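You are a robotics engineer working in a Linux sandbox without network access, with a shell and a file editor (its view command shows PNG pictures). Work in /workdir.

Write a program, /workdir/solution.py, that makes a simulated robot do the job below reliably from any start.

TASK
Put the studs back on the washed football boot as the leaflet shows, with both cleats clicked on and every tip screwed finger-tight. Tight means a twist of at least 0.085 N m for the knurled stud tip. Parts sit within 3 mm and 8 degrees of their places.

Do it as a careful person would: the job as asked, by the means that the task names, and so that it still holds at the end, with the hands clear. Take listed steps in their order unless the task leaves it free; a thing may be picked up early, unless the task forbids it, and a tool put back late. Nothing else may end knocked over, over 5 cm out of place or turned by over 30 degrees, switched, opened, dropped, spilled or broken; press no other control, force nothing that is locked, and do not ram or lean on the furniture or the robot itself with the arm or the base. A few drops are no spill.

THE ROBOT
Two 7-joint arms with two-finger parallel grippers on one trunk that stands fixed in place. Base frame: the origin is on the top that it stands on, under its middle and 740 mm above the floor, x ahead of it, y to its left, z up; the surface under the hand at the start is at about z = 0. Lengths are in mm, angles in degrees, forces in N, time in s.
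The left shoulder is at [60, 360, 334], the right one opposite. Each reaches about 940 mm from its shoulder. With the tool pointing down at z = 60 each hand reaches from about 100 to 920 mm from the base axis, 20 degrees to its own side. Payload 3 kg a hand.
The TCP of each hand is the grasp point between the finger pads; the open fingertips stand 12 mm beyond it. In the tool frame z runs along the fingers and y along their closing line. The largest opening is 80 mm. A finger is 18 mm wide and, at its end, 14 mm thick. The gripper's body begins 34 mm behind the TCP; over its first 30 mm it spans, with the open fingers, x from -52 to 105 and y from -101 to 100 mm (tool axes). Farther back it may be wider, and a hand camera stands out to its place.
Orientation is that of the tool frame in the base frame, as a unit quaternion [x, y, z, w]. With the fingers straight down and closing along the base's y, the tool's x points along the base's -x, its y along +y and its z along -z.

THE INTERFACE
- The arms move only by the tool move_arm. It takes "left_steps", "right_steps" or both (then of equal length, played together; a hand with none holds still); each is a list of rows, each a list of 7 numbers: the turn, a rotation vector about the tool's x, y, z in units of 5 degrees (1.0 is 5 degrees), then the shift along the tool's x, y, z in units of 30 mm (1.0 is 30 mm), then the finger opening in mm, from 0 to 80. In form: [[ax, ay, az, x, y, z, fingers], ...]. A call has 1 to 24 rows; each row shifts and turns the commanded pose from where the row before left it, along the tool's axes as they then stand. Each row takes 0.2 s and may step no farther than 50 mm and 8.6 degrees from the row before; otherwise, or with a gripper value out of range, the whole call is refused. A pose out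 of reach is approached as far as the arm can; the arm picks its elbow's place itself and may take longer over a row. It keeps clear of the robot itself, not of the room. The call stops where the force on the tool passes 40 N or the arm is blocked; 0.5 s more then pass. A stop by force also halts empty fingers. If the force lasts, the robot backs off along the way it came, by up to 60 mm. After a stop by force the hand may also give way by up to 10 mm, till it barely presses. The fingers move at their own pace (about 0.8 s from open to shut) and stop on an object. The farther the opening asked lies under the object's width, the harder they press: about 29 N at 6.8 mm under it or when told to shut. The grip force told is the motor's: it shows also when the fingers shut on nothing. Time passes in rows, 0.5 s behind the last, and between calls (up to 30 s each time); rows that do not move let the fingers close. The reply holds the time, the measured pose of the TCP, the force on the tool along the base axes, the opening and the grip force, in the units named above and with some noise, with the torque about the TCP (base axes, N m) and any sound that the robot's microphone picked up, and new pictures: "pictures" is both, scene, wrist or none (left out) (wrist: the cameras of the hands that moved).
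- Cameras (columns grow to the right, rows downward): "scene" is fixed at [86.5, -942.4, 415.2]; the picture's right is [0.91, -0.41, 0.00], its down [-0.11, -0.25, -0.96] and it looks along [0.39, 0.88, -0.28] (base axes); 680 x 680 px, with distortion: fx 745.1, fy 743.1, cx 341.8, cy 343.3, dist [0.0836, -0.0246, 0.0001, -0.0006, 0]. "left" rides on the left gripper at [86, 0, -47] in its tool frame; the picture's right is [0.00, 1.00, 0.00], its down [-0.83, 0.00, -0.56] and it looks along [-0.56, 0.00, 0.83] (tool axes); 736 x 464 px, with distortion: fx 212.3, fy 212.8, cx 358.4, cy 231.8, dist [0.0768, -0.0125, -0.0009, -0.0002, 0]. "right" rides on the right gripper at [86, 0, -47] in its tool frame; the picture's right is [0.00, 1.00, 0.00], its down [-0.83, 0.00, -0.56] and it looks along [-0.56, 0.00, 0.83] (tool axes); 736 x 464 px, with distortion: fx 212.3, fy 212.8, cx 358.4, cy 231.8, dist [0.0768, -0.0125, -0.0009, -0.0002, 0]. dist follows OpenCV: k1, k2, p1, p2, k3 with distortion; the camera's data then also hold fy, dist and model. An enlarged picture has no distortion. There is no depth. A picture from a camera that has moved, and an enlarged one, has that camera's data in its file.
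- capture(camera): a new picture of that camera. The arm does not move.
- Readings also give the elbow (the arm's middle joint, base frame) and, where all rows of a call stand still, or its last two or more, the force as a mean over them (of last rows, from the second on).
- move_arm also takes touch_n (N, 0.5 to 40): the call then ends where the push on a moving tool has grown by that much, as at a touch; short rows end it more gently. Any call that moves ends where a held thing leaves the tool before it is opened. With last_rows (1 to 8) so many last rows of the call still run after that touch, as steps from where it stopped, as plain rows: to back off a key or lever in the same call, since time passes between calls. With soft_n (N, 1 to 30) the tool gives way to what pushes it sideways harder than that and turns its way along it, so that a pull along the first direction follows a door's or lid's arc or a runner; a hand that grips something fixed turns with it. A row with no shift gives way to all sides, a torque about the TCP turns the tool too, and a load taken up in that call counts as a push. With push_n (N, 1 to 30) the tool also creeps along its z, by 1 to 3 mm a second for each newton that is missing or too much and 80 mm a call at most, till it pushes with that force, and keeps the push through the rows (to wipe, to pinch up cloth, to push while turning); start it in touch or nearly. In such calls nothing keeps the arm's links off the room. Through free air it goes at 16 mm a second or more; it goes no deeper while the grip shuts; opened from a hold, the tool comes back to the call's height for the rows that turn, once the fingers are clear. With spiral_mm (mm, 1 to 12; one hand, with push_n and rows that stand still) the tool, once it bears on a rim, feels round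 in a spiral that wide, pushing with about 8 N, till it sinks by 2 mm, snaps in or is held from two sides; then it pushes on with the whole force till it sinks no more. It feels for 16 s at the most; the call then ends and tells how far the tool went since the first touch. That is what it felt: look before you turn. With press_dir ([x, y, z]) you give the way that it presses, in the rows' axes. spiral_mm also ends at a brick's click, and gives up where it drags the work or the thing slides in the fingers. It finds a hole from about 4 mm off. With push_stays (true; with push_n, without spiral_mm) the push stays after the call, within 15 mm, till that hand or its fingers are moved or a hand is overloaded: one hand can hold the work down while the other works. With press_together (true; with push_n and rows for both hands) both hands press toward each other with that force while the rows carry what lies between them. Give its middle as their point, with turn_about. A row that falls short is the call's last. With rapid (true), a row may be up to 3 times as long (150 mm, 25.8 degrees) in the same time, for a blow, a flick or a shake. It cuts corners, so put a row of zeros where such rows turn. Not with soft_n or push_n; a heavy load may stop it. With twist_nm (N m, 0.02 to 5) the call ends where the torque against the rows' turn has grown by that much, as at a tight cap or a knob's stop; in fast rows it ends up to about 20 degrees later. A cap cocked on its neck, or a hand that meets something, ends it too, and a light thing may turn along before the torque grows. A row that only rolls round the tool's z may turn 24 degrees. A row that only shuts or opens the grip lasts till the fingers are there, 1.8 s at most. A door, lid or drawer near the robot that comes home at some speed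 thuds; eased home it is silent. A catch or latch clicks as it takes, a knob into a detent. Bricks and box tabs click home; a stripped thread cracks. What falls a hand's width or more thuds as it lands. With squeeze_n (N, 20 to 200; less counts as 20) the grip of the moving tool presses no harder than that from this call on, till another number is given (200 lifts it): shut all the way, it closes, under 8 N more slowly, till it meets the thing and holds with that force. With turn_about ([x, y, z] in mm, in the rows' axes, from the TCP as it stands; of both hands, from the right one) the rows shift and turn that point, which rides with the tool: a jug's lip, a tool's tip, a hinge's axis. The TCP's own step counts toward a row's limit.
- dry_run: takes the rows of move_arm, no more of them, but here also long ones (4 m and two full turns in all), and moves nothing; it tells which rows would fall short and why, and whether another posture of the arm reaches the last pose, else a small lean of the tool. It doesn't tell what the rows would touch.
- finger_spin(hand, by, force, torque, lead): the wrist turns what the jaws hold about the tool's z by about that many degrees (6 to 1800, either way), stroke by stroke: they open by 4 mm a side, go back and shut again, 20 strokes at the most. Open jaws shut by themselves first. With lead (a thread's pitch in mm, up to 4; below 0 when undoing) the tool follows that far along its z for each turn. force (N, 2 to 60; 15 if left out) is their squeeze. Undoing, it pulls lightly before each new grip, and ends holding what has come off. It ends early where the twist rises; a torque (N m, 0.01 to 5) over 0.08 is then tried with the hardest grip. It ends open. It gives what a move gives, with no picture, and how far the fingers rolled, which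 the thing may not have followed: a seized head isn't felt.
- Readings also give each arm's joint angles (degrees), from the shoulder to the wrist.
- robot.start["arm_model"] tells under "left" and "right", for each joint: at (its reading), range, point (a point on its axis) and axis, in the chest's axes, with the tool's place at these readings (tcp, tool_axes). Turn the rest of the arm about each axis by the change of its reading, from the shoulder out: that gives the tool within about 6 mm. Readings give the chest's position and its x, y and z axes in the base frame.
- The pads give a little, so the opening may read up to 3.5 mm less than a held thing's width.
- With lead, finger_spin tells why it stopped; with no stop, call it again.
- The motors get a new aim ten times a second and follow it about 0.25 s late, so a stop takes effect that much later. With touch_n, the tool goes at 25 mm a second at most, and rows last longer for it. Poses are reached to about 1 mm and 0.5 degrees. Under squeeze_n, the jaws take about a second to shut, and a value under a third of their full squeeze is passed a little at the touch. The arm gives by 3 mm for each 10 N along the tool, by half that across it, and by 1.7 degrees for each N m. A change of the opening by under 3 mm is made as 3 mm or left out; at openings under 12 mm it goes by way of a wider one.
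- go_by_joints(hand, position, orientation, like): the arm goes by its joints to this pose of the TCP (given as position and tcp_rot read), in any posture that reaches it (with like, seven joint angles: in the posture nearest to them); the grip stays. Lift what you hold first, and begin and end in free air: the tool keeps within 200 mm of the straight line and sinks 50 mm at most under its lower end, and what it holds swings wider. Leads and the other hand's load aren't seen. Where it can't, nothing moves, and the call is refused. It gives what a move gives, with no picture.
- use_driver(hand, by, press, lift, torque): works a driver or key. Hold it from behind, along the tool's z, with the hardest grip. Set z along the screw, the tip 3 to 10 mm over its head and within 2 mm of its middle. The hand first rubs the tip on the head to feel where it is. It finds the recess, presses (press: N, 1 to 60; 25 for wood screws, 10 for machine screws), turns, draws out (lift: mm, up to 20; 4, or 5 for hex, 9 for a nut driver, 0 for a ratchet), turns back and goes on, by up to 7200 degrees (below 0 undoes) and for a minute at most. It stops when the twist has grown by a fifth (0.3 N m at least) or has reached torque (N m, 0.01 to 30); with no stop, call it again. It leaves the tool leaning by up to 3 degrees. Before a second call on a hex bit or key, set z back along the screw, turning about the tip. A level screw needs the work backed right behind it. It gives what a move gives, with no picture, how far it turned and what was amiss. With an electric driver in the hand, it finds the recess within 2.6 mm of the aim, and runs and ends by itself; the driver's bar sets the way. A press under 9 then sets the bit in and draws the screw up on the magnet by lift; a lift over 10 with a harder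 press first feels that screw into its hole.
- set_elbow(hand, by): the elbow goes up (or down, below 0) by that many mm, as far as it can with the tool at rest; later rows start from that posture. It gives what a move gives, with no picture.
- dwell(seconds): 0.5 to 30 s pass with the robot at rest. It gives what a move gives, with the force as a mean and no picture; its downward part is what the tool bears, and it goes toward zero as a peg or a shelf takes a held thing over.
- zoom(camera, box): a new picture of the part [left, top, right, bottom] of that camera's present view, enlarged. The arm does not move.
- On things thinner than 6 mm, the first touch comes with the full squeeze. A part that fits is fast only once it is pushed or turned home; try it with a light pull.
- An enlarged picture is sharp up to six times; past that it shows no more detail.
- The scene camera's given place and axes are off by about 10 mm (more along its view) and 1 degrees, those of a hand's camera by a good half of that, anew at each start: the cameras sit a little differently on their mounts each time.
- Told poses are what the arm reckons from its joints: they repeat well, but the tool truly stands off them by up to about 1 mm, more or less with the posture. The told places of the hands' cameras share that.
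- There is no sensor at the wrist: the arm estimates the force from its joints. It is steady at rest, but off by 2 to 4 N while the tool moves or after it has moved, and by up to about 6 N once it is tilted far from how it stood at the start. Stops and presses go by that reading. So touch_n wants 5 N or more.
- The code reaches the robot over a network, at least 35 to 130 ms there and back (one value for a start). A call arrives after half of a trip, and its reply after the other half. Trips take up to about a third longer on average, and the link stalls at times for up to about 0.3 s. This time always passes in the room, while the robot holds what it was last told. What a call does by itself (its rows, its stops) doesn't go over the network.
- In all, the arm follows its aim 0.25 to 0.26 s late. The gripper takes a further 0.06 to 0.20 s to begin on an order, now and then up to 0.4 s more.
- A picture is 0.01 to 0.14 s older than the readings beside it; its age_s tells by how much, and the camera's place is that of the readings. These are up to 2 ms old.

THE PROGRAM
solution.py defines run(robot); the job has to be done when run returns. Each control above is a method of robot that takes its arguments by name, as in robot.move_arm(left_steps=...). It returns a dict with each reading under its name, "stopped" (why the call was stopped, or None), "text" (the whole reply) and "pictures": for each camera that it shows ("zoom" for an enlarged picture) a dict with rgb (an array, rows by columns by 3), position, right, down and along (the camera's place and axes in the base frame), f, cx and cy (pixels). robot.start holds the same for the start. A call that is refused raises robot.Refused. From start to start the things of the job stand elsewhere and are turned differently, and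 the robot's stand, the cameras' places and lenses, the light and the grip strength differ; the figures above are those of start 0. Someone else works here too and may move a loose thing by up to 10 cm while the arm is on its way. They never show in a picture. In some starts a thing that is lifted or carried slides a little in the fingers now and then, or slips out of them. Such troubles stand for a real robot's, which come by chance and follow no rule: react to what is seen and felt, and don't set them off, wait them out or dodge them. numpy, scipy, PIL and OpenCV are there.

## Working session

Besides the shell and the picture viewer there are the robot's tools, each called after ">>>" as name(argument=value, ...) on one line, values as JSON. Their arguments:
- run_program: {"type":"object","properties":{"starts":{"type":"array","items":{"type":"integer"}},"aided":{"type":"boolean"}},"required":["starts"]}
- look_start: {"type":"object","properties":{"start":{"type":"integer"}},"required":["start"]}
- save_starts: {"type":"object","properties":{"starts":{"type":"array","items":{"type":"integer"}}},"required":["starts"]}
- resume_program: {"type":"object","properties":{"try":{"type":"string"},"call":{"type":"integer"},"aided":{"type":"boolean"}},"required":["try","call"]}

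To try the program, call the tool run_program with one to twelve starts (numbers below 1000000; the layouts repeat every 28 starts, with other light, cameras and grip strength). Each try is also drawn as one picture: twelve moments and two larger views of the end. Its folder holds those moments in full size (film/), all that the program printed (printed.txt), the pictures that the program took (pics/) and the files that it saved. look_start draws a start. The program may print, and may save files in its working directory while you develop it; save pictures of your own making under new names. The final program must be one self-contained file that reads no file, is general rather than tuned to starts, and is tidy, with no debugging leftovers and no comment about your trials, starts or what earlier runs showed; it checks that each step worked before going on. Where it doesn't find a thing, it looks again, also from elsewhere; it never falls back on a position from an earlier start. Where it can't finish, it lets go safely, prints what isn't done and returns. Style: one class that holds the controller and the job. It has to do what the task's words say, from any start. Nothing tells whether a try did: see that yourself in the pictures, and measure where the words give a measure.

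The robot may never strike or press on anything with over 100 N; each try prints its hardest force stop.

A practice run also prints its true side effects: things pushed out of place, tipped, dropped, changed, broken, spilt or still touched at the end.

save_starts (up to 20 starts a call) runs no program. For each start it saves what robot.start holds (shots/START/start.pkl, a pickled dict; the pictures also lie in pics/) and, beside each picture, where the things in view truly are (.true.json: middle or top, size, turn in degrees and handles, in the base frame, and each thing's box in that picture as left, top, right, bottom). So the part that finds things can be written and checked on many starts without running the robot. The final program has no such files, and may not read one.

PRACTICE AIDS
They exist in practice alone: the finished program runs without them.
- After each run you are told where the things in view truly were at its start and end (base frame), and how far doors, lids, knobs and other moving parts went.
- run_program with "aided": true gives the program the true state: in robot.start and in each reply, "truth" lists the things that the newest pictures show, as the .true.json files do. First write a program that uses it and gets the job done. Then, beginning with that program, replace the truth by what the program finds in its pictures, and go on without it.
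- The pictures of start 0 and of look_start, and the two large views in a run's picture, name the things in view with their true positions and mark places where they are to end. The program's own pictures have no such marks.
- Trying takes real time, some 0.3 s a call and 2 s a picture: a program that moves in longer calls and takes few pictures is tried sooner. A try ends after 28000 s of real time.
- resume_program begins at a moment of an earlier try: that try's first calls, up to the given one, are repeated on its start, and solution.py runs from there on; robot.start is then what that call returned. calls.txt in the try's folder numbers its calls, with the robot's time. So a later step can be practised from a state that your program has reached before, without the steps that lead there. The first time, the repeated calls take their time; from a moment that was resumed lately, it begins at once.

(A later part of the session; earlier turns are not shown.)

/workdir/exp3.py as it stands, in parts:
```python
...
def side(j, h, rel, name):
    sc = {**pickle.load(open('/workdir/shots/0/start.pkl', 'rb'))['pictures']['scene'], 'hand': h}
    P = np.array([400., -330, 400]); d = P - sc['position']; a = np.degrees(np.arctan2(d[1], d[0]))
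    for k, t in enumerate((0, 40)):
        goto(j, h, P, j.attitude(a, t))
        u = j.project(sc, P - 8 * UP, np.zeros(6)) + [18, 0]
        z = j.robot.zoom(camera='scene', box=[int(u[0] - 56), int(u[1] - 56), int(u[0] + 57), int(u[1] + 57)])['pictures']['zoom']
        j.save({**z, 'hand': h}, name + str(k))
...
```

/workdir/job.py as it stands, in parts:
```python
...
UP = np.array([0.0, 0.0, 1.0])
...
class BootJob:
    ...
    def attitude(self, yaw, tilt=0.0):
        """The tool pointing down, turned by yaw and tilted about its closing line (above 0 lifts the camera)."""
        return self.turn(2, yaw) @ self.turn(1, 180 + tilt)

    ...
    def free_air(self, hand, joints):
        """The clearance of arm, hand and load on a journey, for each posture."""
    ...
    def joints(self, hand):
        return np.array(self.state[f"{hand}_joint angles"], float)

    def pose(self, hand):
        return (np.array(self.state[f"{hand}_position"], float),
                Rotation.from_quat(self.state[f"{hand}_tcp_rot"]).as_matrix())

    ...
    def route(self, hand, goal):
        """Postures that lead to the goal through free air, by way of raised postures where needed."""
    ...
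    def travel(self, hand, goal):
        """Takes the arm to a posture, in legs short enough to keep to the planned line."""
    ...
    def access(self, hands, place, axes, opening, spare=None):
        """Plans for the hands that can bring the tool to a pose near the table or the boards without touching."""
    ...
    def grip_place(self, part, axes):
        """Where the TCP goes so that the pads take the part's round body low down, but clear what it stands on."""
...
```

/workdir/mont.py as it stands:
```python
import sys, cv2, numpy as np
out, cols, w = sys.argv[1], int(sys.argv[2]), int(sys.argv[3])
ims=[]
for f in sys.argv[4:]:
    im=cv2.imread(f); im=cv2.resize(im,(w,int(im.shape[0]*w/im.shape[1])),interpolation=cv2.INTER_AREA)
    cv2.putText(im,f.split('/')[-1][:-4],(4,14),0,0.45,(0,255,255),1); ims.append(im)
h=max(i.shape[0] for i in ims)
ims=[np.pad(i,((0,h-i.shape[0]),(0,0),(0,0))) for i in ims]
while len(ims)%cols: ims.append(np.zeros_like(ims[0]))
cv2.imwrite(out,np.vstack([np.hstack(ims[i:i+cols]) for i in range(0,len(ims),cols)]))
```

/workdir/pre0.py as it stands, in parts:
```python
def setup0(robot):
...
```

```bash
cd /workdir && sed -n 420,748p job.py
```

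```text
        place, axes = self.pose(hand)
        return {**picture, "hand": hand, "position": (picture["position"] - place) @ axes,
                **{key: picture[key] @ axes for key in ("right", "down", "along")}}

    def lens_at(self, hand, place, axes):
        """A hand camera's data for a pose of the tool."""
        lens = self.lens[hand]
        return {**lens, "position": place + axes @ lens["position"],
                **{key: axes @ lens[key] for key in ("right", "down", "along")}}

    def viewpoint(self, picture, mount=None):
        """Where a picture was truly taken from: its told place and axes, corrected by the mount's error."""
        mount = self.mount[picture["hand"]] if mount is None else mount
        axes = np.array([picture["right"], picture["down"], picture["along"]]).T
        return picture["position"] + axes @ mount[:3], axes @ Rotation.from_rotvec(mount[3:], degrees=True).as_matrix()

    def project(self, picture, points, mount=None):
        """Pixels of points; those behind the camera or far outside its view come out far off the picture."""
        place, axes = self.viewpoint(picture, mount)
        seen = (points - place) @ axes
        flat = seen[..., :2] / np.maximum(seen[..., 2:], 1e-3)
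        if "dist" in picture:
            k1, k2, p1, p2 = picture["dist"][:4]
            square = np.minimum((flat ** 2).sum(-1, keepdims=True), 4.5)
            flat = flat * (1 + k1 * square + k2 * square ** 2 + 2 * np.clip(flat, -2, 2) @ [[p2], [p1]]) + square * [p2, p1]
        return np.clip(flat * [picture["f"], picture.get("fy", picture["f"])] + [picture["cx"], picture["cy"]], -9e3, 9e3)

    @staticmethod
    def within(picture, pixels, border=0):
        return ((pixels >= border) & (pixels <= np.subtract(picture["rgb"].shape[1::-1], 1 + border))).all(-1)

    def capture(self, hand):
        return {**self.robot.capture(camera=hand)["pictures"][hand], "hand": hand}

    def zoom(self, hand, points, margin):
        """An enlarged picture that shows the points with a margin around them."""
        lens = self.lens_at(hand, *self.pose(hand))
        corners = np.reshape(points, (-1, 1, 3)) + margin * np.vstack([np.eye(3), -np.eye(3)])
        pixels = self.project(lens, corners.reshape(-1, 3))
        full = np.array(lens["rgb"].shape[1::-1], float)
        size = full * np.clip((np.ptp(pixels, axis=0) / full).max(), 1 / 6, 1)
        corner = np.clip((pixels.min(0) + pixels.max(0) - size) / 2, 0, full - size)
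        box = np.r_[corner, corner + size].astype(int).tolist()
        return {**self.robot.zoom(camera=hand, box=box)["pictures"]["zoom"], "hand": hand}

    @staticmethod
    def level_grid(middle, half, pitch):
        """A level grid of points about a middle; its rows run along y and its columns along x."""
        xs, ys = (np.arange(-round(h / pitch), round(h / pitch) + 1) * pitch for h in np.broadcast_to(half, 2))
        return np.stack([*np.meshgrid(xs, ys), np.zeros((len(ys), len(xs)))], axis=-1) + middle

    def sample(self, picture, grid, image=None):
        """The picture's colours, or the values of an image made from it, at a grid of points."""
        image = (picture["rgb"] if image is None else image).astype(np.float32)
        return cv2.remap(image, self.project(picture, grid).astype(np.float32), None, cv2.INTER_LINEAR)

    def vantage(self, hand, target, distances, yaws, tilts):
        """The easiest posture in which a hand's camera looks at the target, or None."""
        lens, found = self.lens[hand], []
        for distance, yaw, tilt in itertools.product(distances, yaws, tilts):
            axes = self.attitude(yaw, tilt)
            place = target - axes @ (lens["position"] + distance * lens["along"])
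            posture = self.best_posture(hand, place, axes)
            if posture and self.free_air(hand, posture[0])[0] > 15:
                found.append(posture)
        return min(found, key=lambda posture: posture[1])[0] if found else None

    # ------------------------------------------------------------------ the boot

    @staticmethod
    def greenness(rgb):
        red, green, blue = np.moveaxis(rgb.astype(np.float32), -1, 0)
        return (green - np.maximum(red, blue)) / (green + 12)

    def spot_boot(self, picture):
        """The boot's (x, y, yaw) from the green patch of its sole, or None."""
        grid = self.level_grid([300, 0, SOLE], (250, 500), 2.0)
        green = (self.greenness(self.sample(picture, grid)) > 0.17).astype(np.uint8)
        count, labels = cv2.connectedComponents(cv2.morphologyEx(green, cv2.MORPH_OPEN, np.ones((3, 3))))
        for label in range(1, count):
            points = grid[labels == label][:, :2]
            (x, y), size, turned = cv2.minAreaRect(points.astype(np.float32))
            if 220 < max(size) < 290 and 70 < min(size) < 115 and 4 * len(points) > 0.7 * size[0] * size[1]:
                yaw = turned - 90 * (size[0] > size[1])
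                along = self.local(np.c_[points, np.zeros(len(points))], (x, y, yaw))[:, 1]
                toe_ahead = ((along > 20) & (along < 80)).sum() > ((along < -20) & (along > -80)).sum()
                return np.array([x, y, (yaw + 180 * toe_ahead + 180) % 360 - 180])
        return None

    def bush_ring(self, picture, near, reach):
        """Where the brass ring of a bush shows in the level plane through near, with the match's quality."""
        pitch = 0.15
        grid = self.level_grid(near, reach + 6.9, pitch)
        red, green, _ = np.moveaxis(self.sample(picture, grid), -1, 0)
        brass = np.clip((red - green) / (red + green + 10), 0.01, 0.09)
        radius = np.linalg.norm(self.level_grid([0, 0, 0], 6.9, pitch), axis=-1)
        ring = np.clip((1 - abs(radius - 3.95)) / 0.3 + 0.5, 0, 1).astype(np.float32)
        match = cv2.matchTemplate(brass, ring, cv2.TM_CCOEFF_NORMED)
        row, column = np.add(np.unravel_index(match[1:-1, 1:-1].argmax(), np.subtract(match.shape, 2)), 1)
        peak = [index + 0.5 * (a - c) / min(a - 2 * b + c, -1e-6) for index, (a, b, c) in
                ((column, match[row, column - 1:column + 2]), (row, match[row - 1:row + 2, column]))]
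        return near + np.r_[(np.array(peak) - (len(match) - 1) / 2) * pitch, 0], match[row, column]

    def on_sole(self, hand, points, sole=None):
        """Points of the boot's frame as this arm reckons them."""
        sole = self.sole[hand] if sole is None else sole
        return self.placed(points, sole) + sole[3] * UP

    def calibrate(self, hand):
        """Looks at the bushes from several sides to find both the sole's pose and the camera's mount."""
        self.sole[hand] = np.r_[self.boot, 0.0]
        middle = self.on_sole(hand, BUSHES.mean(0))
        heading = np.degrees(np.arctan2(*(middle - self.shoulder[hand])[1::-1]))
        sightings, views = [], 0
        for swing, tilt in ((-70, 25), (0, 0), (80, 35), (160, 5), (110, -10), (30, 40)):
            yaws = heading + MIRROR[hand][0] * (swing + np.array([-15, 0, 15]))
            posture = self.vantage(hand, middle, (150, 180, 215), yaws, (tilt - 8, tilt, tilt + 8))
            if posture is None:
                continue
            self.travel(hand, posture)
            self.call("dwell", seconds=0.5)
            before = len(sightings)
            for group in (BUSHES[:2], BUSHES[2:]):
                picture = self.zoom(hand, self.on_sole(hand, group), 20)
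                for bush in group:
                    ring, quality = self.bush_ring(picture, self.on_sole(hand, bush), 14 if views < 3 else 5)
                    if quality > 0.55:
                        sightings.append((picture, bush, self.project(picture, ring), views))
            if len(sightings) >= before + 3:
                views += 1
                error = self.adjust(hand, sightings)
                if views >= 4 and error < 0.2:
                    return
            else:
                del sightings[before:]
        if views < 3 or error > 0.4:
            del self.sole[hand]
            raise Trouble(f"the {hand} camera does not make out the bushes")

    def adjust(self, hand, sightings):
        """Fits the mount and the sole's pose to sighted bushes and tells the usual miss in mm."""
        views = sightings[-1][3] + 1

        def misses(values):
            mount, sole, wobble = values[:6], values[6:10], values[10:].reshape(views, 3)
            seen = [(self.project(picture, self.on_sole(hand, bush, sole) + wobble[view], mount) - pixel) * 170 / picture["f"]
                    for picture, bush, pixel, view in sightings]
            return np.r_[np.ravel(seen) / 0.07, wobble.ravel() / 0.25, mount / [8, 8, 8, 1, 1, 1], sole[3] / 0.8]

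        fit = least_squares(misses, np.r_[self.mount[hand], self.sole[hand], np.zeros(3 * views)], loss="soft_l1", f_scale=2)
        self.mount[hand], self.sole[hand] = fit.x[:6], fit.x[6:10]
        return 0.07 * np.median(abs(fit.fun[:2 * len(sightings)]))

    # ------------------------------------------------------------------ outlines of the turned parts

    def outline(self, picture, part, jaws=None):
        """Points (from its middle) and tangents of the edges that a part shows; jaws may hide some of them."""
        profile, middle, axis = SHAPES[part["kind"]]["profile"], part["at"], part["axis"]
        eye = self.viewpoint(picture)[0] - middle
        toward = self.unit(eye - (eye @ axis) * axis + 1e-6 * np.cross(axis, [0.6, 0.8, 0]))
        frame = np.array([toward, np.cross(axis, toward), axis])
        eye = frame @ eye
        points, tangents = [], []
        for radius, level in profile[profile[:, 0] > 0]:
            angles = np.linspace(0, 2 * np.pi, int(7 * radius), endpoint=False)
            points.append(np.c_[radius * np.cos(angles), radius * np.sin(angles), np.full(len(angles), level)])
            tangents.append(np.c_[-np.sin(angles), np.cos(angles), 0 * angles])
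        for (r0, h0), (r1, h1) in zip(profile, profile[1:]):
            cosine = (r0 + (r1 - r0) * (eye[2] - h0) / (h1 - h0)) / max(eye[0], 1e-6) if h1 > h0 else 2
            for sine in np.sqrt(1 - cosine ** 2) * np.array([1, -1]) if abs(cosine) < 1 else ():
                ends = np.array([[r0 * cosine, r0 * sine, h0], [r1 * cosine, r1 * sine, h1]])
                points.append(np.linspace(*ends, int((h1 - h0) / 0.9) + 2)[1:-1])
                tangents.append(np.tile(self.unit(ends[1] - ends[0]), (len(points[-1]), 1)))
        points, tangents = np.vstack(points), np.vstack(tangents)
        sight = points[:, None] + self.unit(eye - points)[:, None] * np.arange(0.4, 20, 0.5)[:, None]
        cells = np.clip(np.stack([sight[..., 2] + 10, np.hypot(sight[..., 0], sight[..., 1])]) * 20, 0, 399).astype(int)
        section = cv2.fillPoly(np.zeros((400, 400), np.uint8), [np.round((profile + [0, 10]) * 20).astype(np.int32)], 1)
        hidden = cv2.erode(section, np.ones((5, 5)))[cells[0], cells[1]].any(1)
        if jaws is not None:
            place, axes, opening = jaws
            x, y, z = np.moveaxis((sight @ frame + middle - place) @ axes, -1, 0)
            hidden |= ((abs(x) < 10) & (z < FINGERTIP + 0.7) & (abs(abs(y) - opening / 2 - 7) < 7.9)).any(1)
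        return points[~hidden] @ frame, tangents[~hidden] @ frame

    def edges_in(self, picture, points, tangents):
        """Pixels and normals of edge points."""
        pixels, ahead = self.project(picture, np.array([points, points + 0.1 * tangents]))
        return pixels, self.unit(ahead - pixels)[:, ::-1] * [1, -1]

    def scale_at(self, picture, point):
        """Pixels to the millimetre at a point."""
        place, axes = self.viewpoint(picture)
        return picture["f"] / max((point - place) @ axes[:, 2], 1.0)

    @staticmethod
    def resized(picture, factor):
        """A smaller copy of a picture without distortion."""
        rgb = cv2.resize(picture["rgb"], None, fx=factor, fy=factor, interpolation=cv2.INTER_AREA)
        return {**picture, "rgb": rgb, "f": picture["f"] * factor,
                **{key: (picture[key] + 0.5) * factor - 0.5 for key in ("cx", "cy")}}

    @staticmethod
    def slopes(picture, blur):
        """Colour gradients across and down a picture, as shares of the brightness."""
        smooth = np.log(cv2.GaussianBlur(picture["rgb"].astype(np.float32), (0, 0), blur) + 20)
        return [cv2.Sobel(smooth, cv2.CV_32F, dx, 1 - dx) * blur / 8 for dx in (1, 0)]

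    @staticmethod
    def edge_strength(across, down, normals):
        """From 0 to 1, how well gradients bear out edges with these normals."""
        with_normal = np.linalg.norm(across * normals[..., :1] + down * normals[..., 1:], axis=-1)
        with_edge = np.linalg.norm(across * normals[..., 1:] - down * normals[..., :1], axis=-1)
        clear = np.maximum(with_normal - with_edge, 0)
        return clear / (clear + 0.04)

    def search(self, pictures, guesses, reach, jaws=None):
        """Each guess moved, within reach on its level, to where its outline fits best; the best comes first."""
        shifts = self.level_grid([0, 0, 0], reach, 0.35).reshape(-1, 3)
        shifts = shifts[np.linalg.norm(shifts, axis=1) <= reach]
        scores = np.zeros((len(guesses), len(shifts)))
        for picture in pictures:
            picture = self.resized(picture, min(1.0, 3.5 / self.scale_at(picture, guesses[0]["at"])))
            across, down = self.slopes(picture, 1.1)
            maps = [self.edge_strength(across, down, np.array([np.cos(a), np.sin(a)])) for a in np.arange(12) * np.pi / 12]
            border = int(3.5 * (1.6 * reach + 20))
            maps = np.pad(np.array(maps, np.float32), [(0, 0), (border, border), (border, border)])
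            for guess, score in zip(guesses, scores):
                points, tangents = self.outline(picture, guess, jaws)
                pixels, normals = self.edges_in(picture, points + guess["at"], tangents)
                moved = self.project(picture, guess["at"] + shifts) - self.project(picture, guess["at"])
                span = int(abs(moved).max()) + 2
                total = np.zeros((2 * span + 1, 2 * span + 1), np.float32)
                bins = np.round(np.arctan2(normals[:, 1], normals[:, 0]) * 12 / np.pi).astype(int) % 12
                for (column, row), facing in zip(np.round(pixels).astype(int) + border - span, bins):
                    window = maps[facing, max(row, 0):row + len(total), max(column, 0):column + len(total)]
                    if window.shape == total.shape:
                        total += window
                columns, rows = np.round(moved).astype(int).T + span
                score += total[rows, columns] / max(len(pixels), 20) / len(pictures)
        found = [{**guess, "at": guess["at"] + shifts[score.argmax()], "fit": score.max()}
                 for guess, score in zip(guesses, scores)]
        return sorted(found, key=lambda part: -part["fit"])

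    def refine(self, pictures, part, play, hinge=None, jaws=None):
        """The part's pose fitted finely; play holds its likely shifts as rows, and it may turn about the hinge."""
        freedoms = 3 + (hinge is not None)
        values, sizes = np.zeros(freedoms), np.linalg.norm(play, axis=1)

        def posed(values):
            spin = Rotation.from_rotvec(np.zeros(3) if hinge is None else hinge * values[3] * 8, degrees=True)
            return part["at"] + values[:3] @ self.unit(play), spin.as_matrix()

        for blur in (0.3, 0.15):
            middle, spin = posed(values)
            views = []
            for picture in pictures:
                points, tangents = self.outline(picture, {**part, "at": middle, "axis": spin @ part["axis"]}, jaws)
                slopes = self.slopes(picture, max(0.9, blur * self.scale_at(picture, middle)))
                if len(points) > 10:
                    views.append((picture, slopes, points @ spin, tangents @ spin))

            def fit(values):
                middle, spin = posed(values)
                total = 0.0
                for picture, slopes, points, tangents in views:
                    pixels, normals = self.edges_in(picture, middle + points @ spin.T, tangents @ spin.T)
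                    across, down = (cv2.remap(slope, pixels[None].astype(np.float32), None, cv2.INTER_LINEAR)[0]
                                    for slope in slopes)
                    total += self.edge_strength(across, down, normals).mean() / len(pictures)
                return total

            simplex = np.vstack([values, values + 1.5 * blur * np.eye(freedoms)])
            values = minimize(lambda v: 0.01 * ((v[:3] / sizes) ** 2).sum() - fit(v), values, method="Nelder-Mead",
                              options={"initial_simplex": simplex, "xatol": 0.02, "fatol": 1e-3}).x
        middle, spin = posed(values)
        return {**part, "at": middle, "axis": spin @ part["axis"], "fit": fit(values)}

    # ------------------------------------------------------------------ ways in and out

    def way_out(self, place, axes, opening):
        """Places that lead the tool from a pose up and back along its fingers into free air, or None."""
        places = np.array([place] + [place + 8 * UP - back * axes[:, 2] for back in range(0, 200, 14)])
        gaps = self.hand_clearance(places, np.tile(axes, (len(places), 1, 1)), opening)
        free = np.flatnonzero(gaps[4:] > 28)
        return (places[:free[0] + 5], gaps[:free[0] + 5].min()) if len(free) else None

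    def access(self, hands, place, axes, opening, spare=None):
        """Plans for the hands that can bring the tool to a pose near the table or the boards without touching."""
        points = self.hand_points(opening) @ axes.T + place
        low = min(points[:len(self.shell), 2].min() - 1, *(self.low_distance(points + shift, spare).min() + 1
                                                           for shift in (0, 8 * UP, 8 * UP - 14 * axes[:, 2])))
        way = self.way_out(place, axes, opening) if low > 1.8 else None
        if way is None or way[1] < 5:
            return []
        plans = [self.reach(hand, way[0], axes) for hand in hands]
        return [{**plan, "opening": opening, "cost": plan["cost"] + 12 / way[1] + 2 / low} for plan in plans if plan]

    def reach(self, hand, places, axes):
        """The plan for an arm to come in along the places, which are listed from the inside out, or None."""
        posture = self.best_posture(hand, places[0], axes, clearance=8)
        chain = posture and self.follow(hand, posture[0], [(place, axes) for place in places[1:]])
        if chain is None or self.arm_clearance(hand, chain, PARKED).min() < 8:
            return None
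        return {"hand": hand, "places": places, "axes": axes, "door": chain[-1], "cost": posture[1]}

    def grip_place(self, part, axes):
        """Where the TCP goes so that the pads take the part's round body low down, but clear what it stands on."""
        shape = SHAPES[part["kind"]]
        corners = np.array([[x, 0, z] for x, z in ((-9, 10), (-7, FINGERTIP), (7, FINGERTIP), (9, 10))]) @ axes.T
        place = part["at"] + shape["grip"] * part["axis"] - 3 * axes[:, 2]
        lowest = self.underside(part) + (shape["fingertips"] if part["axis"][2] > 0.9 and axes[2, 2] < -0.99 else 1.3)
        place[2] = lowest - corners[:, 2].min()
        return place

    @staticmethod
    def underside(part):
        """The height of a part's lowest point."""
        radius, level = SHAPES[part["kind"]]["profile"].T
        upright = part["axis"][2]
        return part["at"][2] + (level * upright - radius * np.sqrt(max(1 - upright ** 2, 0))).min()


LEAFLET_LEAN = np.radians(63.0)
PALM = np.array([[0, y, z, 48] for y in (-65, 0, 65) for z in (-60, -110)] + [[0, -35, -10, 32], [0, 35, -10, 32], [90, 0, -67, 24], [50, 0, -80, 24]], float)
PARKED = np.array([-35.0, -35, 0, 115, 0, 100, -30])


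def run(robot):
    BootJob(robot).run()
```

```bash
cd /workdir && cat dbg.py mk.sh exp3.py off.py
```

```text
# ---- development only ----
import pickle, time
class Dev(BootJob):
    npic = 0
    def truth(self):
        return self.robot.start.get('truth') or []
    def brief(self, hand):
        s = self.state
        extra = [l for l in s['text'].split('\n') if not l.startswith(('left_', 'right_', 'chest', 'clock', 'left joints', 'right joints', 'truth', 'stops so far'))]; extra = [l[:150].split('; the commanded')[0] for l in extra]
        return f"t={s['clock']} p={s[hand+'_position']} F={s[hand+'_ft_force']} M={s[hand+'_moment']} w={s[hand+'_width']} g={s[hand+'_grasp_force']} {extra or ''}"
    def save(self, pic, name, **kw):
        pickle.dump({**pic, 'mount': self.mount[pic['hand']], 'pose': self.pose(pic['hand']), **kw}, open(name + '.pkl', 'wb'))
        cv2.imwrite(name + '.png', pic['rgb'][..., ::-1])
#!/bin/bash
cat job.py dbg.py $1 > solution.py

def setup0(robot):
    np.set_printoptions(suppress=True, precision=2)
    if not robot.start['pictures']:
        robot.start['pictures'] = {h: robot.capture(camera=h)['pictures'][h] for h in HANDS}
    if 'arm_model' not in robot.start:
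        robot.start['arm_model'] = pickle.load(open('/workdir/shots/0/start.pkl', 'rb'))['arm_model']
    j = Dev(robot)
    j.boot = np.array([289.4, -49.6, 0]); j.leaflet = np.array([548, -286, 5.])
    j.mount = {'left': np.array([-8.68, 2.22, 5.08, .22, -.09, .37]), 'right': np.array([2.14, 2.65, .33, .26, .37, -.27])}
    j.sole = {'left': np.array([289.87, -49.13, -.16, .13]), 'right': np.array([288.86, -50.15, -.04, -.22])}
    return j

def goto(j, h, p, A):
    j.travel(h, j.best_posture(h, np.array(p, float), A, 5)[0])
def home_in(j, h, p, A, n=4):
    for k in range(n):
        e = p - j.pose(h)[0]
        print('   err', e, round(j.angle_between(A, j.pose(h)[1]), 2))
        if np.linalg.norm(e) < 0.3: break
        j.glide(h, p, A)

def pick(j, h, kind, at, name, axis=UP, tilts=(0,), yaws=range(0, 360, 15)):
    part = {'kind': kind, 'at': np.array(at, float), 'axis': np.array(axis, float)}
    w = 32 if kind in ('white', 'orange') else 28
    plans = [p for t in tilts for y in yaws for p in j.access([h], j.grip_place(part, j.attitude(y, t)), j.attitude(y, t), w, part['at'])]
    plan = min(plans, key=lambda p: p['cost']); A = plan['axes']
    j.park(j.other(h)); j.fingers(h, w); j.travel(h, plan['door'])
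    if len(plan['places']) > 5: j.glide(h, plan['places'][4], A)
    pic = j.zoom(h, part['at'], 20); j.save(pic, name + '_look', part=part)
    f = j.refine([pic], j.search([pic], [part], 4)[0], np.diag([3, 3, 0.2])); print(name, 'seen', f['at'], round(f['fit'], 2), len(plans), round(plan['cost'], 2))
    p = j.grip_place(f, A)
    j.glide(h, p + 8 * UP, A); j.glide(h, p, A, touch_n=8)
    j.fingers(h, 0); print('shut', j.brief(h))
    P, A1 = j.pose(h); rel = (f['at'] - P) @ A1; ax = f['axis'] @ A1; rel[1] = 0
    j.glide(h, p + 8 * UP, A); j.glide(h, plan['places'][-1], A)
    P, A1 = j.pose(h); g = {**f, 'at': P + A1 @ rel, 'axis': A1 @ ax}
    pic = j.zoom(h, g['at'], 12); j.save(pic, name + '_held', part=g, w=j.state[h + '_width'])
    g = j.refine([pic], g, (A1 * [2, 0.5, 0.7]).T, jaws=(P, A1, j.state[h + '_width']))
    print('held', rel, (g['at'] - P) @ A1, round(g['fit'], 2))
    return rel
def show(j, h, name):
    o = j.other(h)
    A = j.attitude(0); P = np.array([400., 0, 420]); goto(j, h, P + [0, 30 * (h == 'left') - 15, 0], j.attitude(90 if h == 'right' else -90) )

def over(j, h, seat, rel, zmid, yaw):
    A = j.attitude(yaw); p = np.r_[seat[:2], zmid] - A @ rel
    goto(j, h, p + 45 * UP, A); j.glide(h, p + 30 * UP, A)
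    return p, A
def rings(j, h, idx, name):
    pic = j.zoom(h, j.on_sole(h, BUSHES[idx]), 14); j.save(pic, name, sole=j.sole[h])
    for k in idx:
        r, q = j.bush_ring(pic, j.on_sole(h, BUSHES[k]), 5); print('  ring', k, r - j.on_sole(h, BUSHES[k]), round(q, 2))
def side(j, h, rel, name):
    sc = {**pickle.load(open('/workdir/shots/0/start.pkl', 'rb'))['pictures']['scene'], 'hand': h}
    P = np.array([400., -330, 400]); d = P - sc['position']; a = np.degrees(np.arctan2(d[1], d[0]))
    for k, t in enumerate((0, 40)):
        goto(j, h, P, j.attitude(a, t))
        u = j.project(sc, P - 8 * UP, np.zeros(6)) + [18, 0]
        z = j.robot.zoom(camera='scene', box=[int(u[0] - 56), int(u[1] - 56), int(u[0] + 57), int(u[1] + 57)])['pictures']['zoom']
        j.save({**z, 'hand': h}, name + str(k))
def run(robot):
    j = setup0(robot)
    for h in HANDS: j.park(h)
    h = 'left'
    rel = pick(j, h, 'cleat', (423, 10, 7), 'cleat')
    side(j, h, rel, 'cleat_side')
    p, A = over(j, h, j.on_sole(h, PEGS[1]), rel, SOLE + 7, -30); rings(j, h, [2, 3, 4, 5], 'r1')
    j.glide(h, p + 10 * UP, A); home_in(j, h, p + 10 * UP, A, 2)
    j.glide(h, p - 3 * UP, A, touch_n=6, step=2); print('touch', p, j.brief(h))
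    j.save(j.zoom(h, p, 20), 'cleat_touch')
    for f in (10, 18, 26):
        j.call('move_arm', left_steps=[[0] * 7] * 6, push_n=f); print('push', j.brief(h))
    j.glide(h, j.pose(h)[0] + 7 * UP); print('back', j.brief(h))
    j.fingers(h, 24); print(j.brief(h)); j.glide(h, p + 45 * UP, A)
    j.save(j.zoom(h, p - 5 * UP, 20), 'cleat_done'); rings(j, h, [2, 3, 4, 5], 'r2')
    h = 'right'
    rel = pick(j, h, 'orange', (229, 246, 21), 'orange')
    side(j, h, rel, 'orange_side')
    p, A = over(j, h, j.on_sole(h, BUSHES[0]), rel, SOLE + 5, 60); rings(j, h, [0, 1], 'r3')
    j.glide(h, p + 13 * UP, A); home_in(j, h, p + 13 * UP, A, 2)
    j.glide(h, p - 4 * UP, A, touch_n=6, step=2); print('touch', p, j.brief(h))
    j.fingers(h, 26); j.glide(h, p + 45 * UP, A)
    j.save(j.zoom(h, p - 5 * UP, 20), 'orange_done')
    h = 'left'
    rel = pick(j, h, 'tip', (442, -40, 8), 'tip')
    side(j, h, rel, 'tip_side')
    p, A = over(j, h, j.on_sole(h, BUSHES[0]), rel, 151 + 8, -60); rings(j, h, [0, 1], 'r4')
    j.glide(h, p + 3 * UP, A); home_in(j, h, p + 3 * UP, A, 2)
    j.glide(h, p - 8 * UP, A, touch_n=6, step=2); print('touch', p, j.brief(h))
    j.save(j.zoom(h, p - 12 * UP, 20), 'tip_touch')
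    for k in range(3):
        j.call('finger_spin', hand=h, by=720, lead=0.8, force=15, torque=0.12); print('spin', j.brief(h), j.joints(h))
        j.save(j.zoom(h, p - 12 * UP, 20), 'tip_spin%d' % k)
    j.glide(h, p + 45 * UP)
    j.save(j.zoom(h, p - 15 * UP, 20), 'tip_done')
import pickle, cv2, numpy as np, importlib, glob, time
from job import *
np.set_printoptions(suppress=True, precision=2, linewidth=160)
L=lambda f:pickle.load(open(f,'rb'))
class R: Refused=RuntimeError
def mkjob(s=0):
    r=R(); r.start=L(f'/workdir/shots/{s}/start.pkl'); return BootJob(r)
def draw(pic,pix,col=(0,255,255),im=None,gain=1.5):
    if im is None: im=np.clip(pic['rgb'][...,::-1]*gain,0,255).astype('uint8').copy()
    for p in pix: cv2.circle(im,tuple(np.round(p*4).astype(int)),4,col,-1,cv2.LINE_AA,2)
    return im
def crop(im,c,h=150,size=300):
    M=np.array([[size/2/h,0,size/2-c[0]*size/2/h],[0,size/2/h,size/2-c[1]*size/2/h]]); return cv2.warpAffine(im,M,(size,size))
def sheet(ims,cols,f='v/a.png'):
    ims=list(ims)
    while len(ims)%cols: ims.append(np.zeros_like(ims[0]))
    cv2.imwrite(f,np.vstack([np.hstack(ims[i:i+cols]) for i in range(0,len(ims),cols)]))
```

```bash
cd /workdir && python - <<'E'
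s=open('exp3.py').read()
s=s.replace("    side(j, h, rel, 'cleat_side')\n","").replace("    side(j, h, rel, 'orange_side')\n","").replace("    side(j, h, rel, 'tip_side')\n","")
open('exp3.py','w').write(s)
E
./mk.sh exp3.py
```

```text
(no output)
```

>>> run_program(starts=[0], aided=true)

```text
start 0: the program crashed; ended at 51 s after 35 calls; force stops 0; side effects: none; picture: runs/012_start0/film.png
truly, at the start (base frame, mm): orange stud collar middle [228.0, 296.0, 21.0], turned -89.0 degrees; orange stud collar middle [229.0, 246.0, 21.0], turned -89.0 degrees; white stud collar middle [230.0, 197.0, 20.0], turned -89.0 degrees; white stud collar middle [231.0, 147.0, 20.0], turned -89.0 degrees; white stud collar middle [278.0, 298.0, 20.0], turned -89.0 degrees; white stud collar middle [279.0, 248.0, 20.0], turned -89.0 degrees; blue cleat middle [423.0, 10.0, 7.0], turned -38.0 degrees; blue cleat middle [212.0, 94.0, 7.0], turned 157.0 degrees; knurled stud tip middle [442.0, -40.0, 8.0], turned 111.0 degrees; knurled stud tip middle [209.0, -88.0, 8.0], turned 74.0 degrees; knurled stud tip middle [293.0, -284.0, 8.0], turned -156.0 degrees; knurled stud tip middle [364.0, 63.0, 8.0], turned -22.0 degrees; knurled stud tip middle [230.0, -172.0, 8.0], turned 124.0 degrees; knurled stud tip middle [250.0, -392.0, 8.0], turned 78.0 degrees; boot leaflet middle [644.0, -278.0, 133.0], turned -85.0 degrees
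truly, at the end (base frame, mm): orange stud collar middle [228.0, 296.0, 21.0], turned -89.0 degrees; orange stud collar middle [229.0, 246.0, 21.0], turned -89.0 degrees; white stud collar middle [230.0, 197.0, 20.0], turned -89.0 degrees; white stud collar middle [231.0, 147.0, 20.0], turned -89.0 degrees; white stud collar middle [278.0, 298.0, 20.0], turned -89.0 degrees; white stud collar middle [279.0, 248.0, 20.0], turned -89.0 degrees; blue cleat middle [287.0, -140.0, 150.0], turned 112.0 degrees; blue cleat middle [212.0, 94.0, 7.0], turned 157.0 degrees; knurled stud tip middle [442.0, -40.0, 8.0], turned 111.0 degrees; knurled stud tip middle [209.0, -88.0, 8.0], turned 74.0 degrees; knurled stud tip middle [293.0, -284.0, 8.0], turned -156.0 degrees; knurled stud tip middle [364.0, 63.0, 8.0], turned -22.0 degrees; knurled stud tip middle [230.0, -172.0, 8.0], turned 124.0 degrees; knurled stud tip middle [250.0, -392.0, 8.0], turned 78.0 degrees; football boot middle [290.0, -51.0, 96.0], turned -90.0 degrees; boot leaflet middle [644.0, -278.0, 133.0], turned -85.0 degrees
0.87
   err [ 0.02  0.24 -0.22] 0.34
   err [0.32 0.04 0.18] 0.13
touch [ 286.52 -139.06  154.48] t=29.0 p=[287.3, -139.7, 157.6] F=[0.2, 0.3, 0.4] M=[-0.07, -0.06, 0.06] w=12.8 g=29.2 ['stopped in row 6 (left hand): the force on the tool changed by as much as was asked']
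push t=30.9 p=[287.3, -140.2, 157.4] F=[0.2, 0.5, 10.1] M=[0.03, -0.04, 0.01] w=12.8 g=29.2 
push t=32.7 p=[287.1, -140.1, 156.4] F=[-0.6, 6.1, 18.0] M=[0.11, -0.05, -0.01] w=12.8 g=28.9 ['heard: snap']
push t=34.5 p=[287.2, -140.2, 156.4] F=[-2.4, 10.0, 27.2] M=[0.17, -0.05, -0.01] w=12.8 g=29.3 
back t=35.3 p=[287.3, -140.5, 156.3] F=[-0.1, 1.3, 11.1] M=[0.04, -0.06, -0.04] w=13.0 g=28.6 
t=36.9 p=[287.2, -140.4, 156.2] F=[0.4, 0.8, -0.3] M=[0.06, -0.04, -0.02] w=24.0 g=0.0 
  ring 2 [ 0.39 -0.94  0.  ] 0.89
  ring 3 [ 0.53 -0.91  0.  ] 0.89
  ring 4 [ 0.3 -1.1  0. ] 0.83
  ring 5 [ 0.2  -1.01  0.  ] 0.87
Traceback (most recent call last):
  File "solution.py", line 373, in travel
    self.call("go_by_joints", hand=hand, position=tcp[0].tolist(), like=joints.tolist(),
    ~~~~~~~~~^^^^^^^^^^^^^^^^^^^^^^^^^^^^^^^^^^^^^^^^^^^^^^^^^^^^^^^^^^^^^^^^^^^^^^^^^^^
  File "solution.py", line 323, in call
    self.state = getattr(self.robot, control)(**arguments)
                 ~~~~~~~~~~~~~~~~~~~~~~~~~~~~^^^^^^^^^^^^^
Refused: it found no way there; nothing moved

The above exception was the direct cause of the following exception:

Traceback (most recent call last):
  File "solution.py", line 839, in run
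    rel = pick(j, h, 'orange', (229, 246, 21), 'orange')
  File "solution.py", line 790, in pick
    j.park(j.other(h)); j.fingers(h, w); j.travel(h, plan['door'])
                                         ~~~~~~~~^^^^^^^^^^^^^^^^^
  File "solution.py", line 376, in travel
    raise Trouble(f"the {hand} arm cannot go there ({refusal})") from refusal
<run_path>.Trouble: the right arm cannot go there (it found no way there; nothing moved)
```

```bash
cd /workdir && head -20 runs/012_start0/printed.txt; cat runs/012_start0/calls.txt | cut -c1-330 | tail -12; ls runs/012_start0; python mont.py v/a.png 2 700 runs/012_start0/cleat_touch.png runs/012_start0/cleat_done.png
```

```text
cleat seen [423.1   10.16   7.02] 0.64 5 0.76
shut t=16.4 p=[423.2, 10.2, 13.5] F=[-0.3, 0.5, 0.5] M=[-0.02, -0.09, 0.06] w=12.8 g=28.8 
held [-0.12  0.    6.48] [-1.24 -0.14  7.24] 0.55
  ring 2 [0.62 0.34 0.  ] 0.9
  ring 3 [0.83 0.3  0.  ] 0.86
  ring 4 [0.43 0.11 0.  ] 0.85
  ring 5 [0.46 0.12 0.  ] 0.87
   err [ 0.02  0.24 -0.22] 0.34
   err [0.32 0.04 0.18] 0.13
touch [ 286.52 -139.06  154.48] t=29.0 p=[287.3, -139.7, 157.6] F=[0.2, 0.3, 0.4] M=[-0.07, -0.06, 0.06] w=12.8 g=29.2 ['stopped in row 6 (left hand): the force on the tool changed by as much as was asked']
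push t=30.9 p=[287.3, -140.2, 157.4] F=[0.2, 0.5, 10.1] M=[0.03, -0.04, 0.01] w=12.8 g=29.2 
push t=32.7 p=[287.1, -140.1, 156.4] F=[-0.6, 6.1, 18.0] M=[0.11, -0.05, -0.01] w=12.8 g=28.9 ['heard: snap']
push t=34.5 p=[287.2, -140.2, 156.4] F=[-2.4, 10.0, 27.2] M=[0.17, -0.05, -0.01] w=12.8 g=29.3 
back t=35.3 p=[287.3, -140.5, 156.3] F=[-0.1, 1.3, 11.1] M=[0.04, -0.06, -0.04] w=13.0 g=28.6 
t=36.9 p=[287.2, -140.4, 156.2] F=[0.4, 0.8, -0.3] M=[0.06, -0.04, -0.02] w=24.0 g=0.0 
  ring 2 [ 0.39 -0.94  0.  ] 0.89
  ring 3 [ 0.53 -0.91  0.  ] 0.89
  ring 4 [ 0.3 -1.1  0. ] 0.83
  ring 5 [ 0.2  -1.01  0.  ] 0.87
Traceback (most recent call last):
23 32.7 s move_arm
24 34.5 s move_arm
25 35.3 s move_arm
26 36.9 s move_arm
27 37.9 s move_arm
28 38.0 s zoom
29 38.0 s zoom
30 41.4 s go_by_joints
31 43.7 s go_by_joints
32 46.0 s move_arm
33 48.0 s go_by_joints
34 50.5 s go_by_joints
calls.txt
cleat_done.pkl
cleat_done.png
cleat_held.pkl
cleat_held.png
cleat_look.pkl
cleat_look.png
cleat_touch.pkl
cleat_touch.png
film
film.png
pics
printed.txt
r1.pkl
r1.png
r2.pkl
r2.png
solution.py
```

View /workdir/v/a.png

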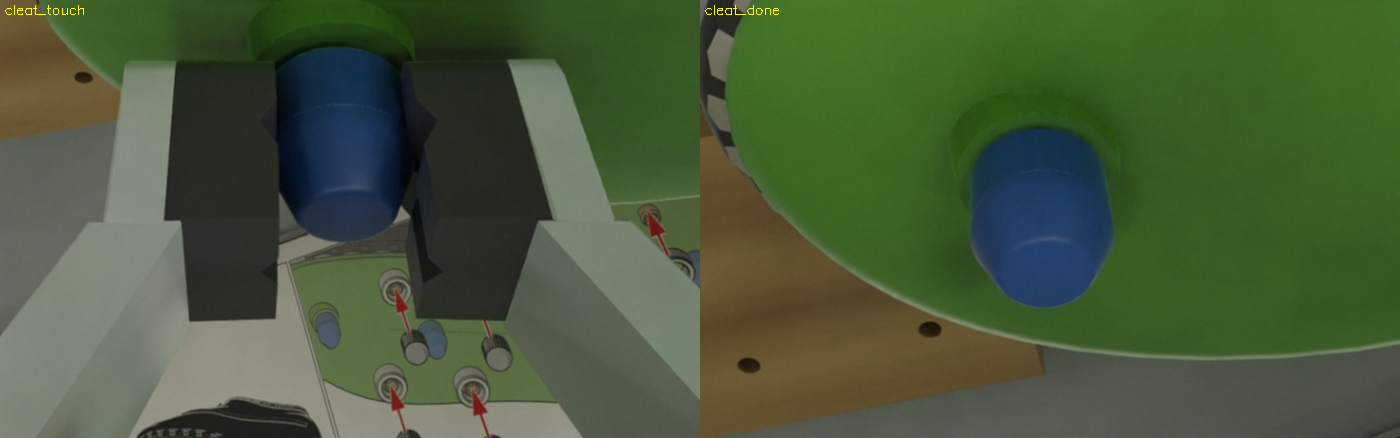

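View /workdir/runs/012_start0/film.png

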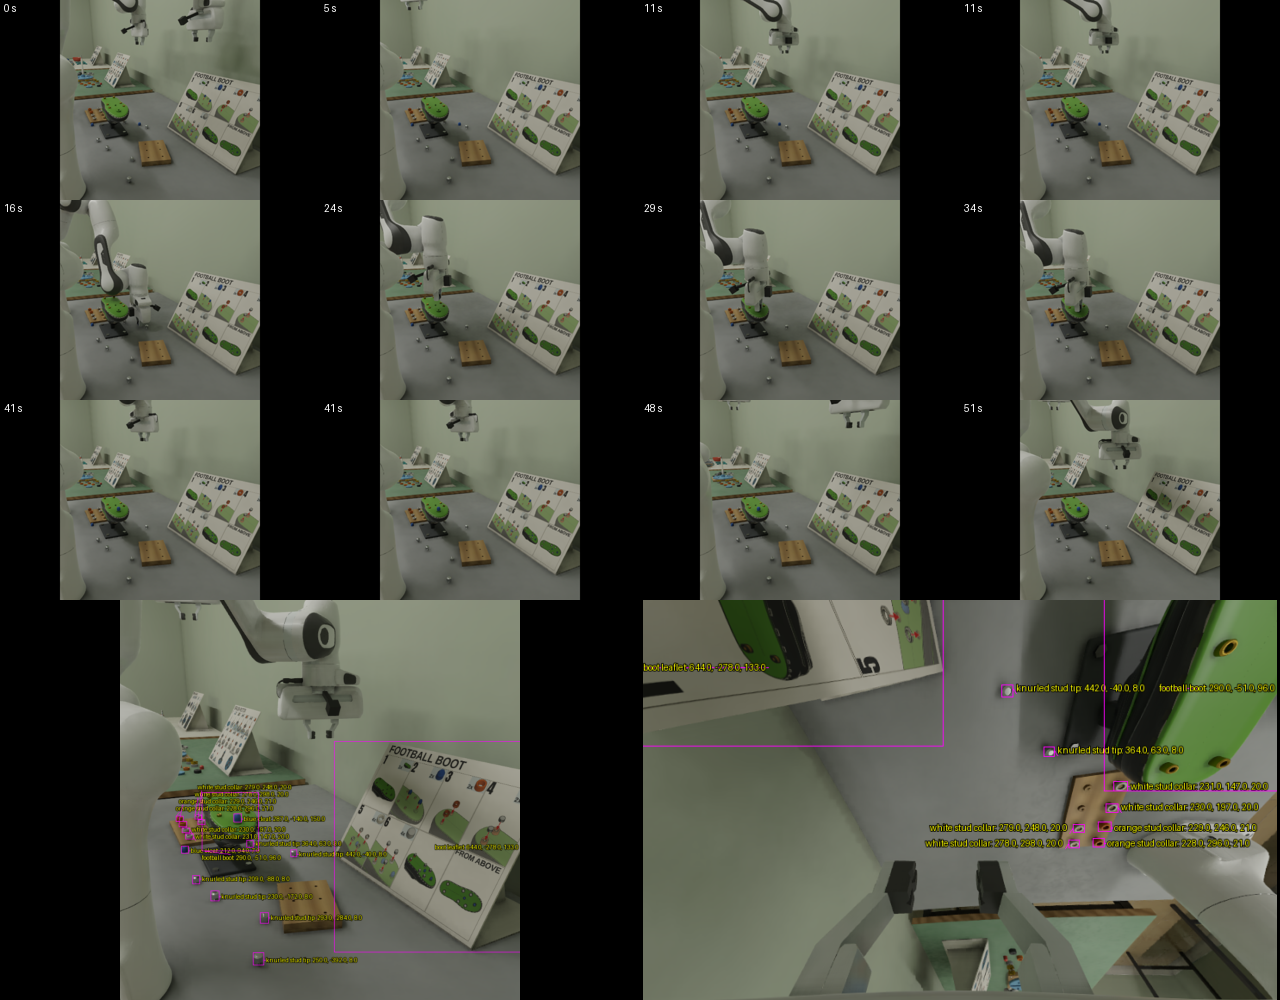

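```bash
cd /workdir && cat > exp4.py <<'E'
exec(open('/workdir/pre0.py').read())
def run(robot):
    j = setup0(robot)
    h='right'
    print(j.joints('left'), j.joints('right'), j.pose(h)[0])
    part = {'kind': 'orange', 'at': np.array((229, 246, 21), float), 'axis': UP}
    plans = [p for y in range(0,360,15) for p in j.access([h], j.grip_place(part, j.attitude(y, 0)), j.attitude(y, 0), 32, part['at'])]
    plans.sort(key=lambda p:p['cost'])
    j.opening[h]=32
    for p in plans[:6]: print(p['cost'], p['door'], p['places'][-1], j.free_air(h,p['door']))
    p=plans[0]
    print(j.route(h,p['door']))
    for p in plans:
        try:
            j.travel(h,p['door']); print('ok', p['door']); break
        except Trouble as e: print('fail', p['door'], j.joints(h), e)
E
./mk.sh exp4.py
```

```text
(no output)
```

>>> resume_program(try="012_start0", call=34, aided=true)

```text
start 0: the program ran to its end; ended at 54 s after 6 calls; force stops 0; side effects: none; picture: runs/013_start0/film.png
truly, at the start (base frame, mm): orange stud collar middle [228.0, 296.0, 21.0], turned -89.0 degrees; orange stud collar middle [229.0, 246.0, 21.0], turned -89.0 degrees; white stud collar middle [230.0, 197.0, 20.0], turned -89.0 degrees; white stud collar middle [231.0, 147.0, 20.0], turned -89.0 degrees; white stud collar middle [278.0, 298.0, 20.0], turned -89.0 degrees; white stud collar middle [279.0, 248.0, 20.0], turned -89.0 degrees; blue cleat middle [423.0, 10.0, 7.0], turned -38.0 degrees; blue cleat middle [212.0, 94.0, 7.0], turned 157.0 degrees; knurled stud tip middle [442.0, -40.0, 8.0], turned 111.0 degrees; knurled stud tip middle [209.0, -88.0, 8.0], turned 74.0 degrees; knurled stud tip middle [293.0, -284.0, 8.0], turned -156.0 degrees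; knurled stud tip middle [364.0, 63.0, 8.0], turned -22.0 degrees; knurled stud tip middle [230.0, -172.0, 8.0], turned 124.0 degrees; knurled stud tip middle [250.0, -392.0, 8.0], turned 78.0 degrees; boot leaflet middle [644.0, -278.0, 133.0], turned -85.0 degrees
truly, at the end (base frame, mm): orange stud collar middle [228.0, 296.0, 21.0], turned -89.0 degrees; orange stud collar middle [229.0, 246.0, 21.0], turned -89.0 degrees; white stud collar middle [230.0, 197.0, 20.0], turned -89.0 degrees; white stud collar middle [231.0, 147.0, 20.0], turned -89.0 degrees; white stud collar middle [278.0, 298.0, 20.0], turned -89.0 degrees; white stud collar middle [279.0, 248.0, 20.0], turned -89.0 degrees; blue cleat middle [287.0, -140.0, 150.0], turned 112.0 degrees; blue cleat middle [212.0, 94.0, 7.0], turned 157.0 degrees; knurled stud tip middle [442.0, -40.0, 8.0], turned 111.0 degrees; knurled stud tip middle [209.0, -88.0, 8.0], turned 74.0 degrees; knurled stud tip middle [293.0, -284.0, 8.0], turned -156.0 degrees; knurled stud tip middle [364.0, 63.0, 8.0], turned -22.0 degrees; knurled stud tip middle [230.0, -172.0, 8.0], turned 124.0 degrees; knurled stud tip middle [250.0, -392.0, 8.0], turned 78.0 degrees; peg board middle [254.0, 222.0, 10.0], turned -89.0 degrees; football boot middle [290.0, -51.0, 96.0], turned -90.0 degrees
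[-34.2 -35.   -0.5 115.   -0.2 100.1  36.6] [ 36.4  11.3   1.7 111.2  -0.7  57.4 -43.4] [532.3   8.7 283.9]
0.41679638335607927 [ 74.34  34.52   0.1  109.16  -0.09  36.32 -75.51] [229. 246.  80.] [19.49]
0.4263963697070535 [ 74.34  34.52   0.1  109.16  -0.09  36.32 -90.51] [229. 246.  80.] [19.49]
0.4278532430282233 [  74.34   34.52    0.1   109.16   -0.09   36.32 -105.51] [229. 246.  80.] [19.49]
0.43230971677959007 [ 74.34  34.52   0.1  109.16  -0.09  36.32 -45.51] [229. 246.  80.] [19.49]
0.4350744953893903 [ 74.34  34.52   0.1  109.16  -0.09  36.32 -60.51] [229. 246.  80.] [19.49]
0.4831262727700083 [ 74.34  34.52   0.1  109.16  -0.09  36.32  74.49] [229. 246.  80.] [19.49]
[array([ 74.34,  34.52,   0.1 , 109.16,  -0.09,  36.32, -75.51])]
fail [ 74.34  34.52   0.1  109.16  -0.09  36.32 -75.51] [ 36.4  11.3   1.7 111.2  -0.7  57.4 -43.4] the right arm cannot go there (it found no way there; nothing moved)
fail [ 74.34  34.52   0.1  109.16  -0.09  36.32 -90.51] [ 36.4  11.3   1.7 111.2  -0.7  57.4 -43.4] the right arm cannot go there (it found no way there; nothing moved)
fail [  74.34   34.52    0.1   109.16   -0.09   36.32 -105.51] [ 36.4  11.3   1.7 111.2  -0.7  57.4 -43.4] the right arm cannot go there (it found no way there; nothing moved)
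ok [ 74.34  34.52   0.1  109.16  -0.09  36.32 -45.51]
```

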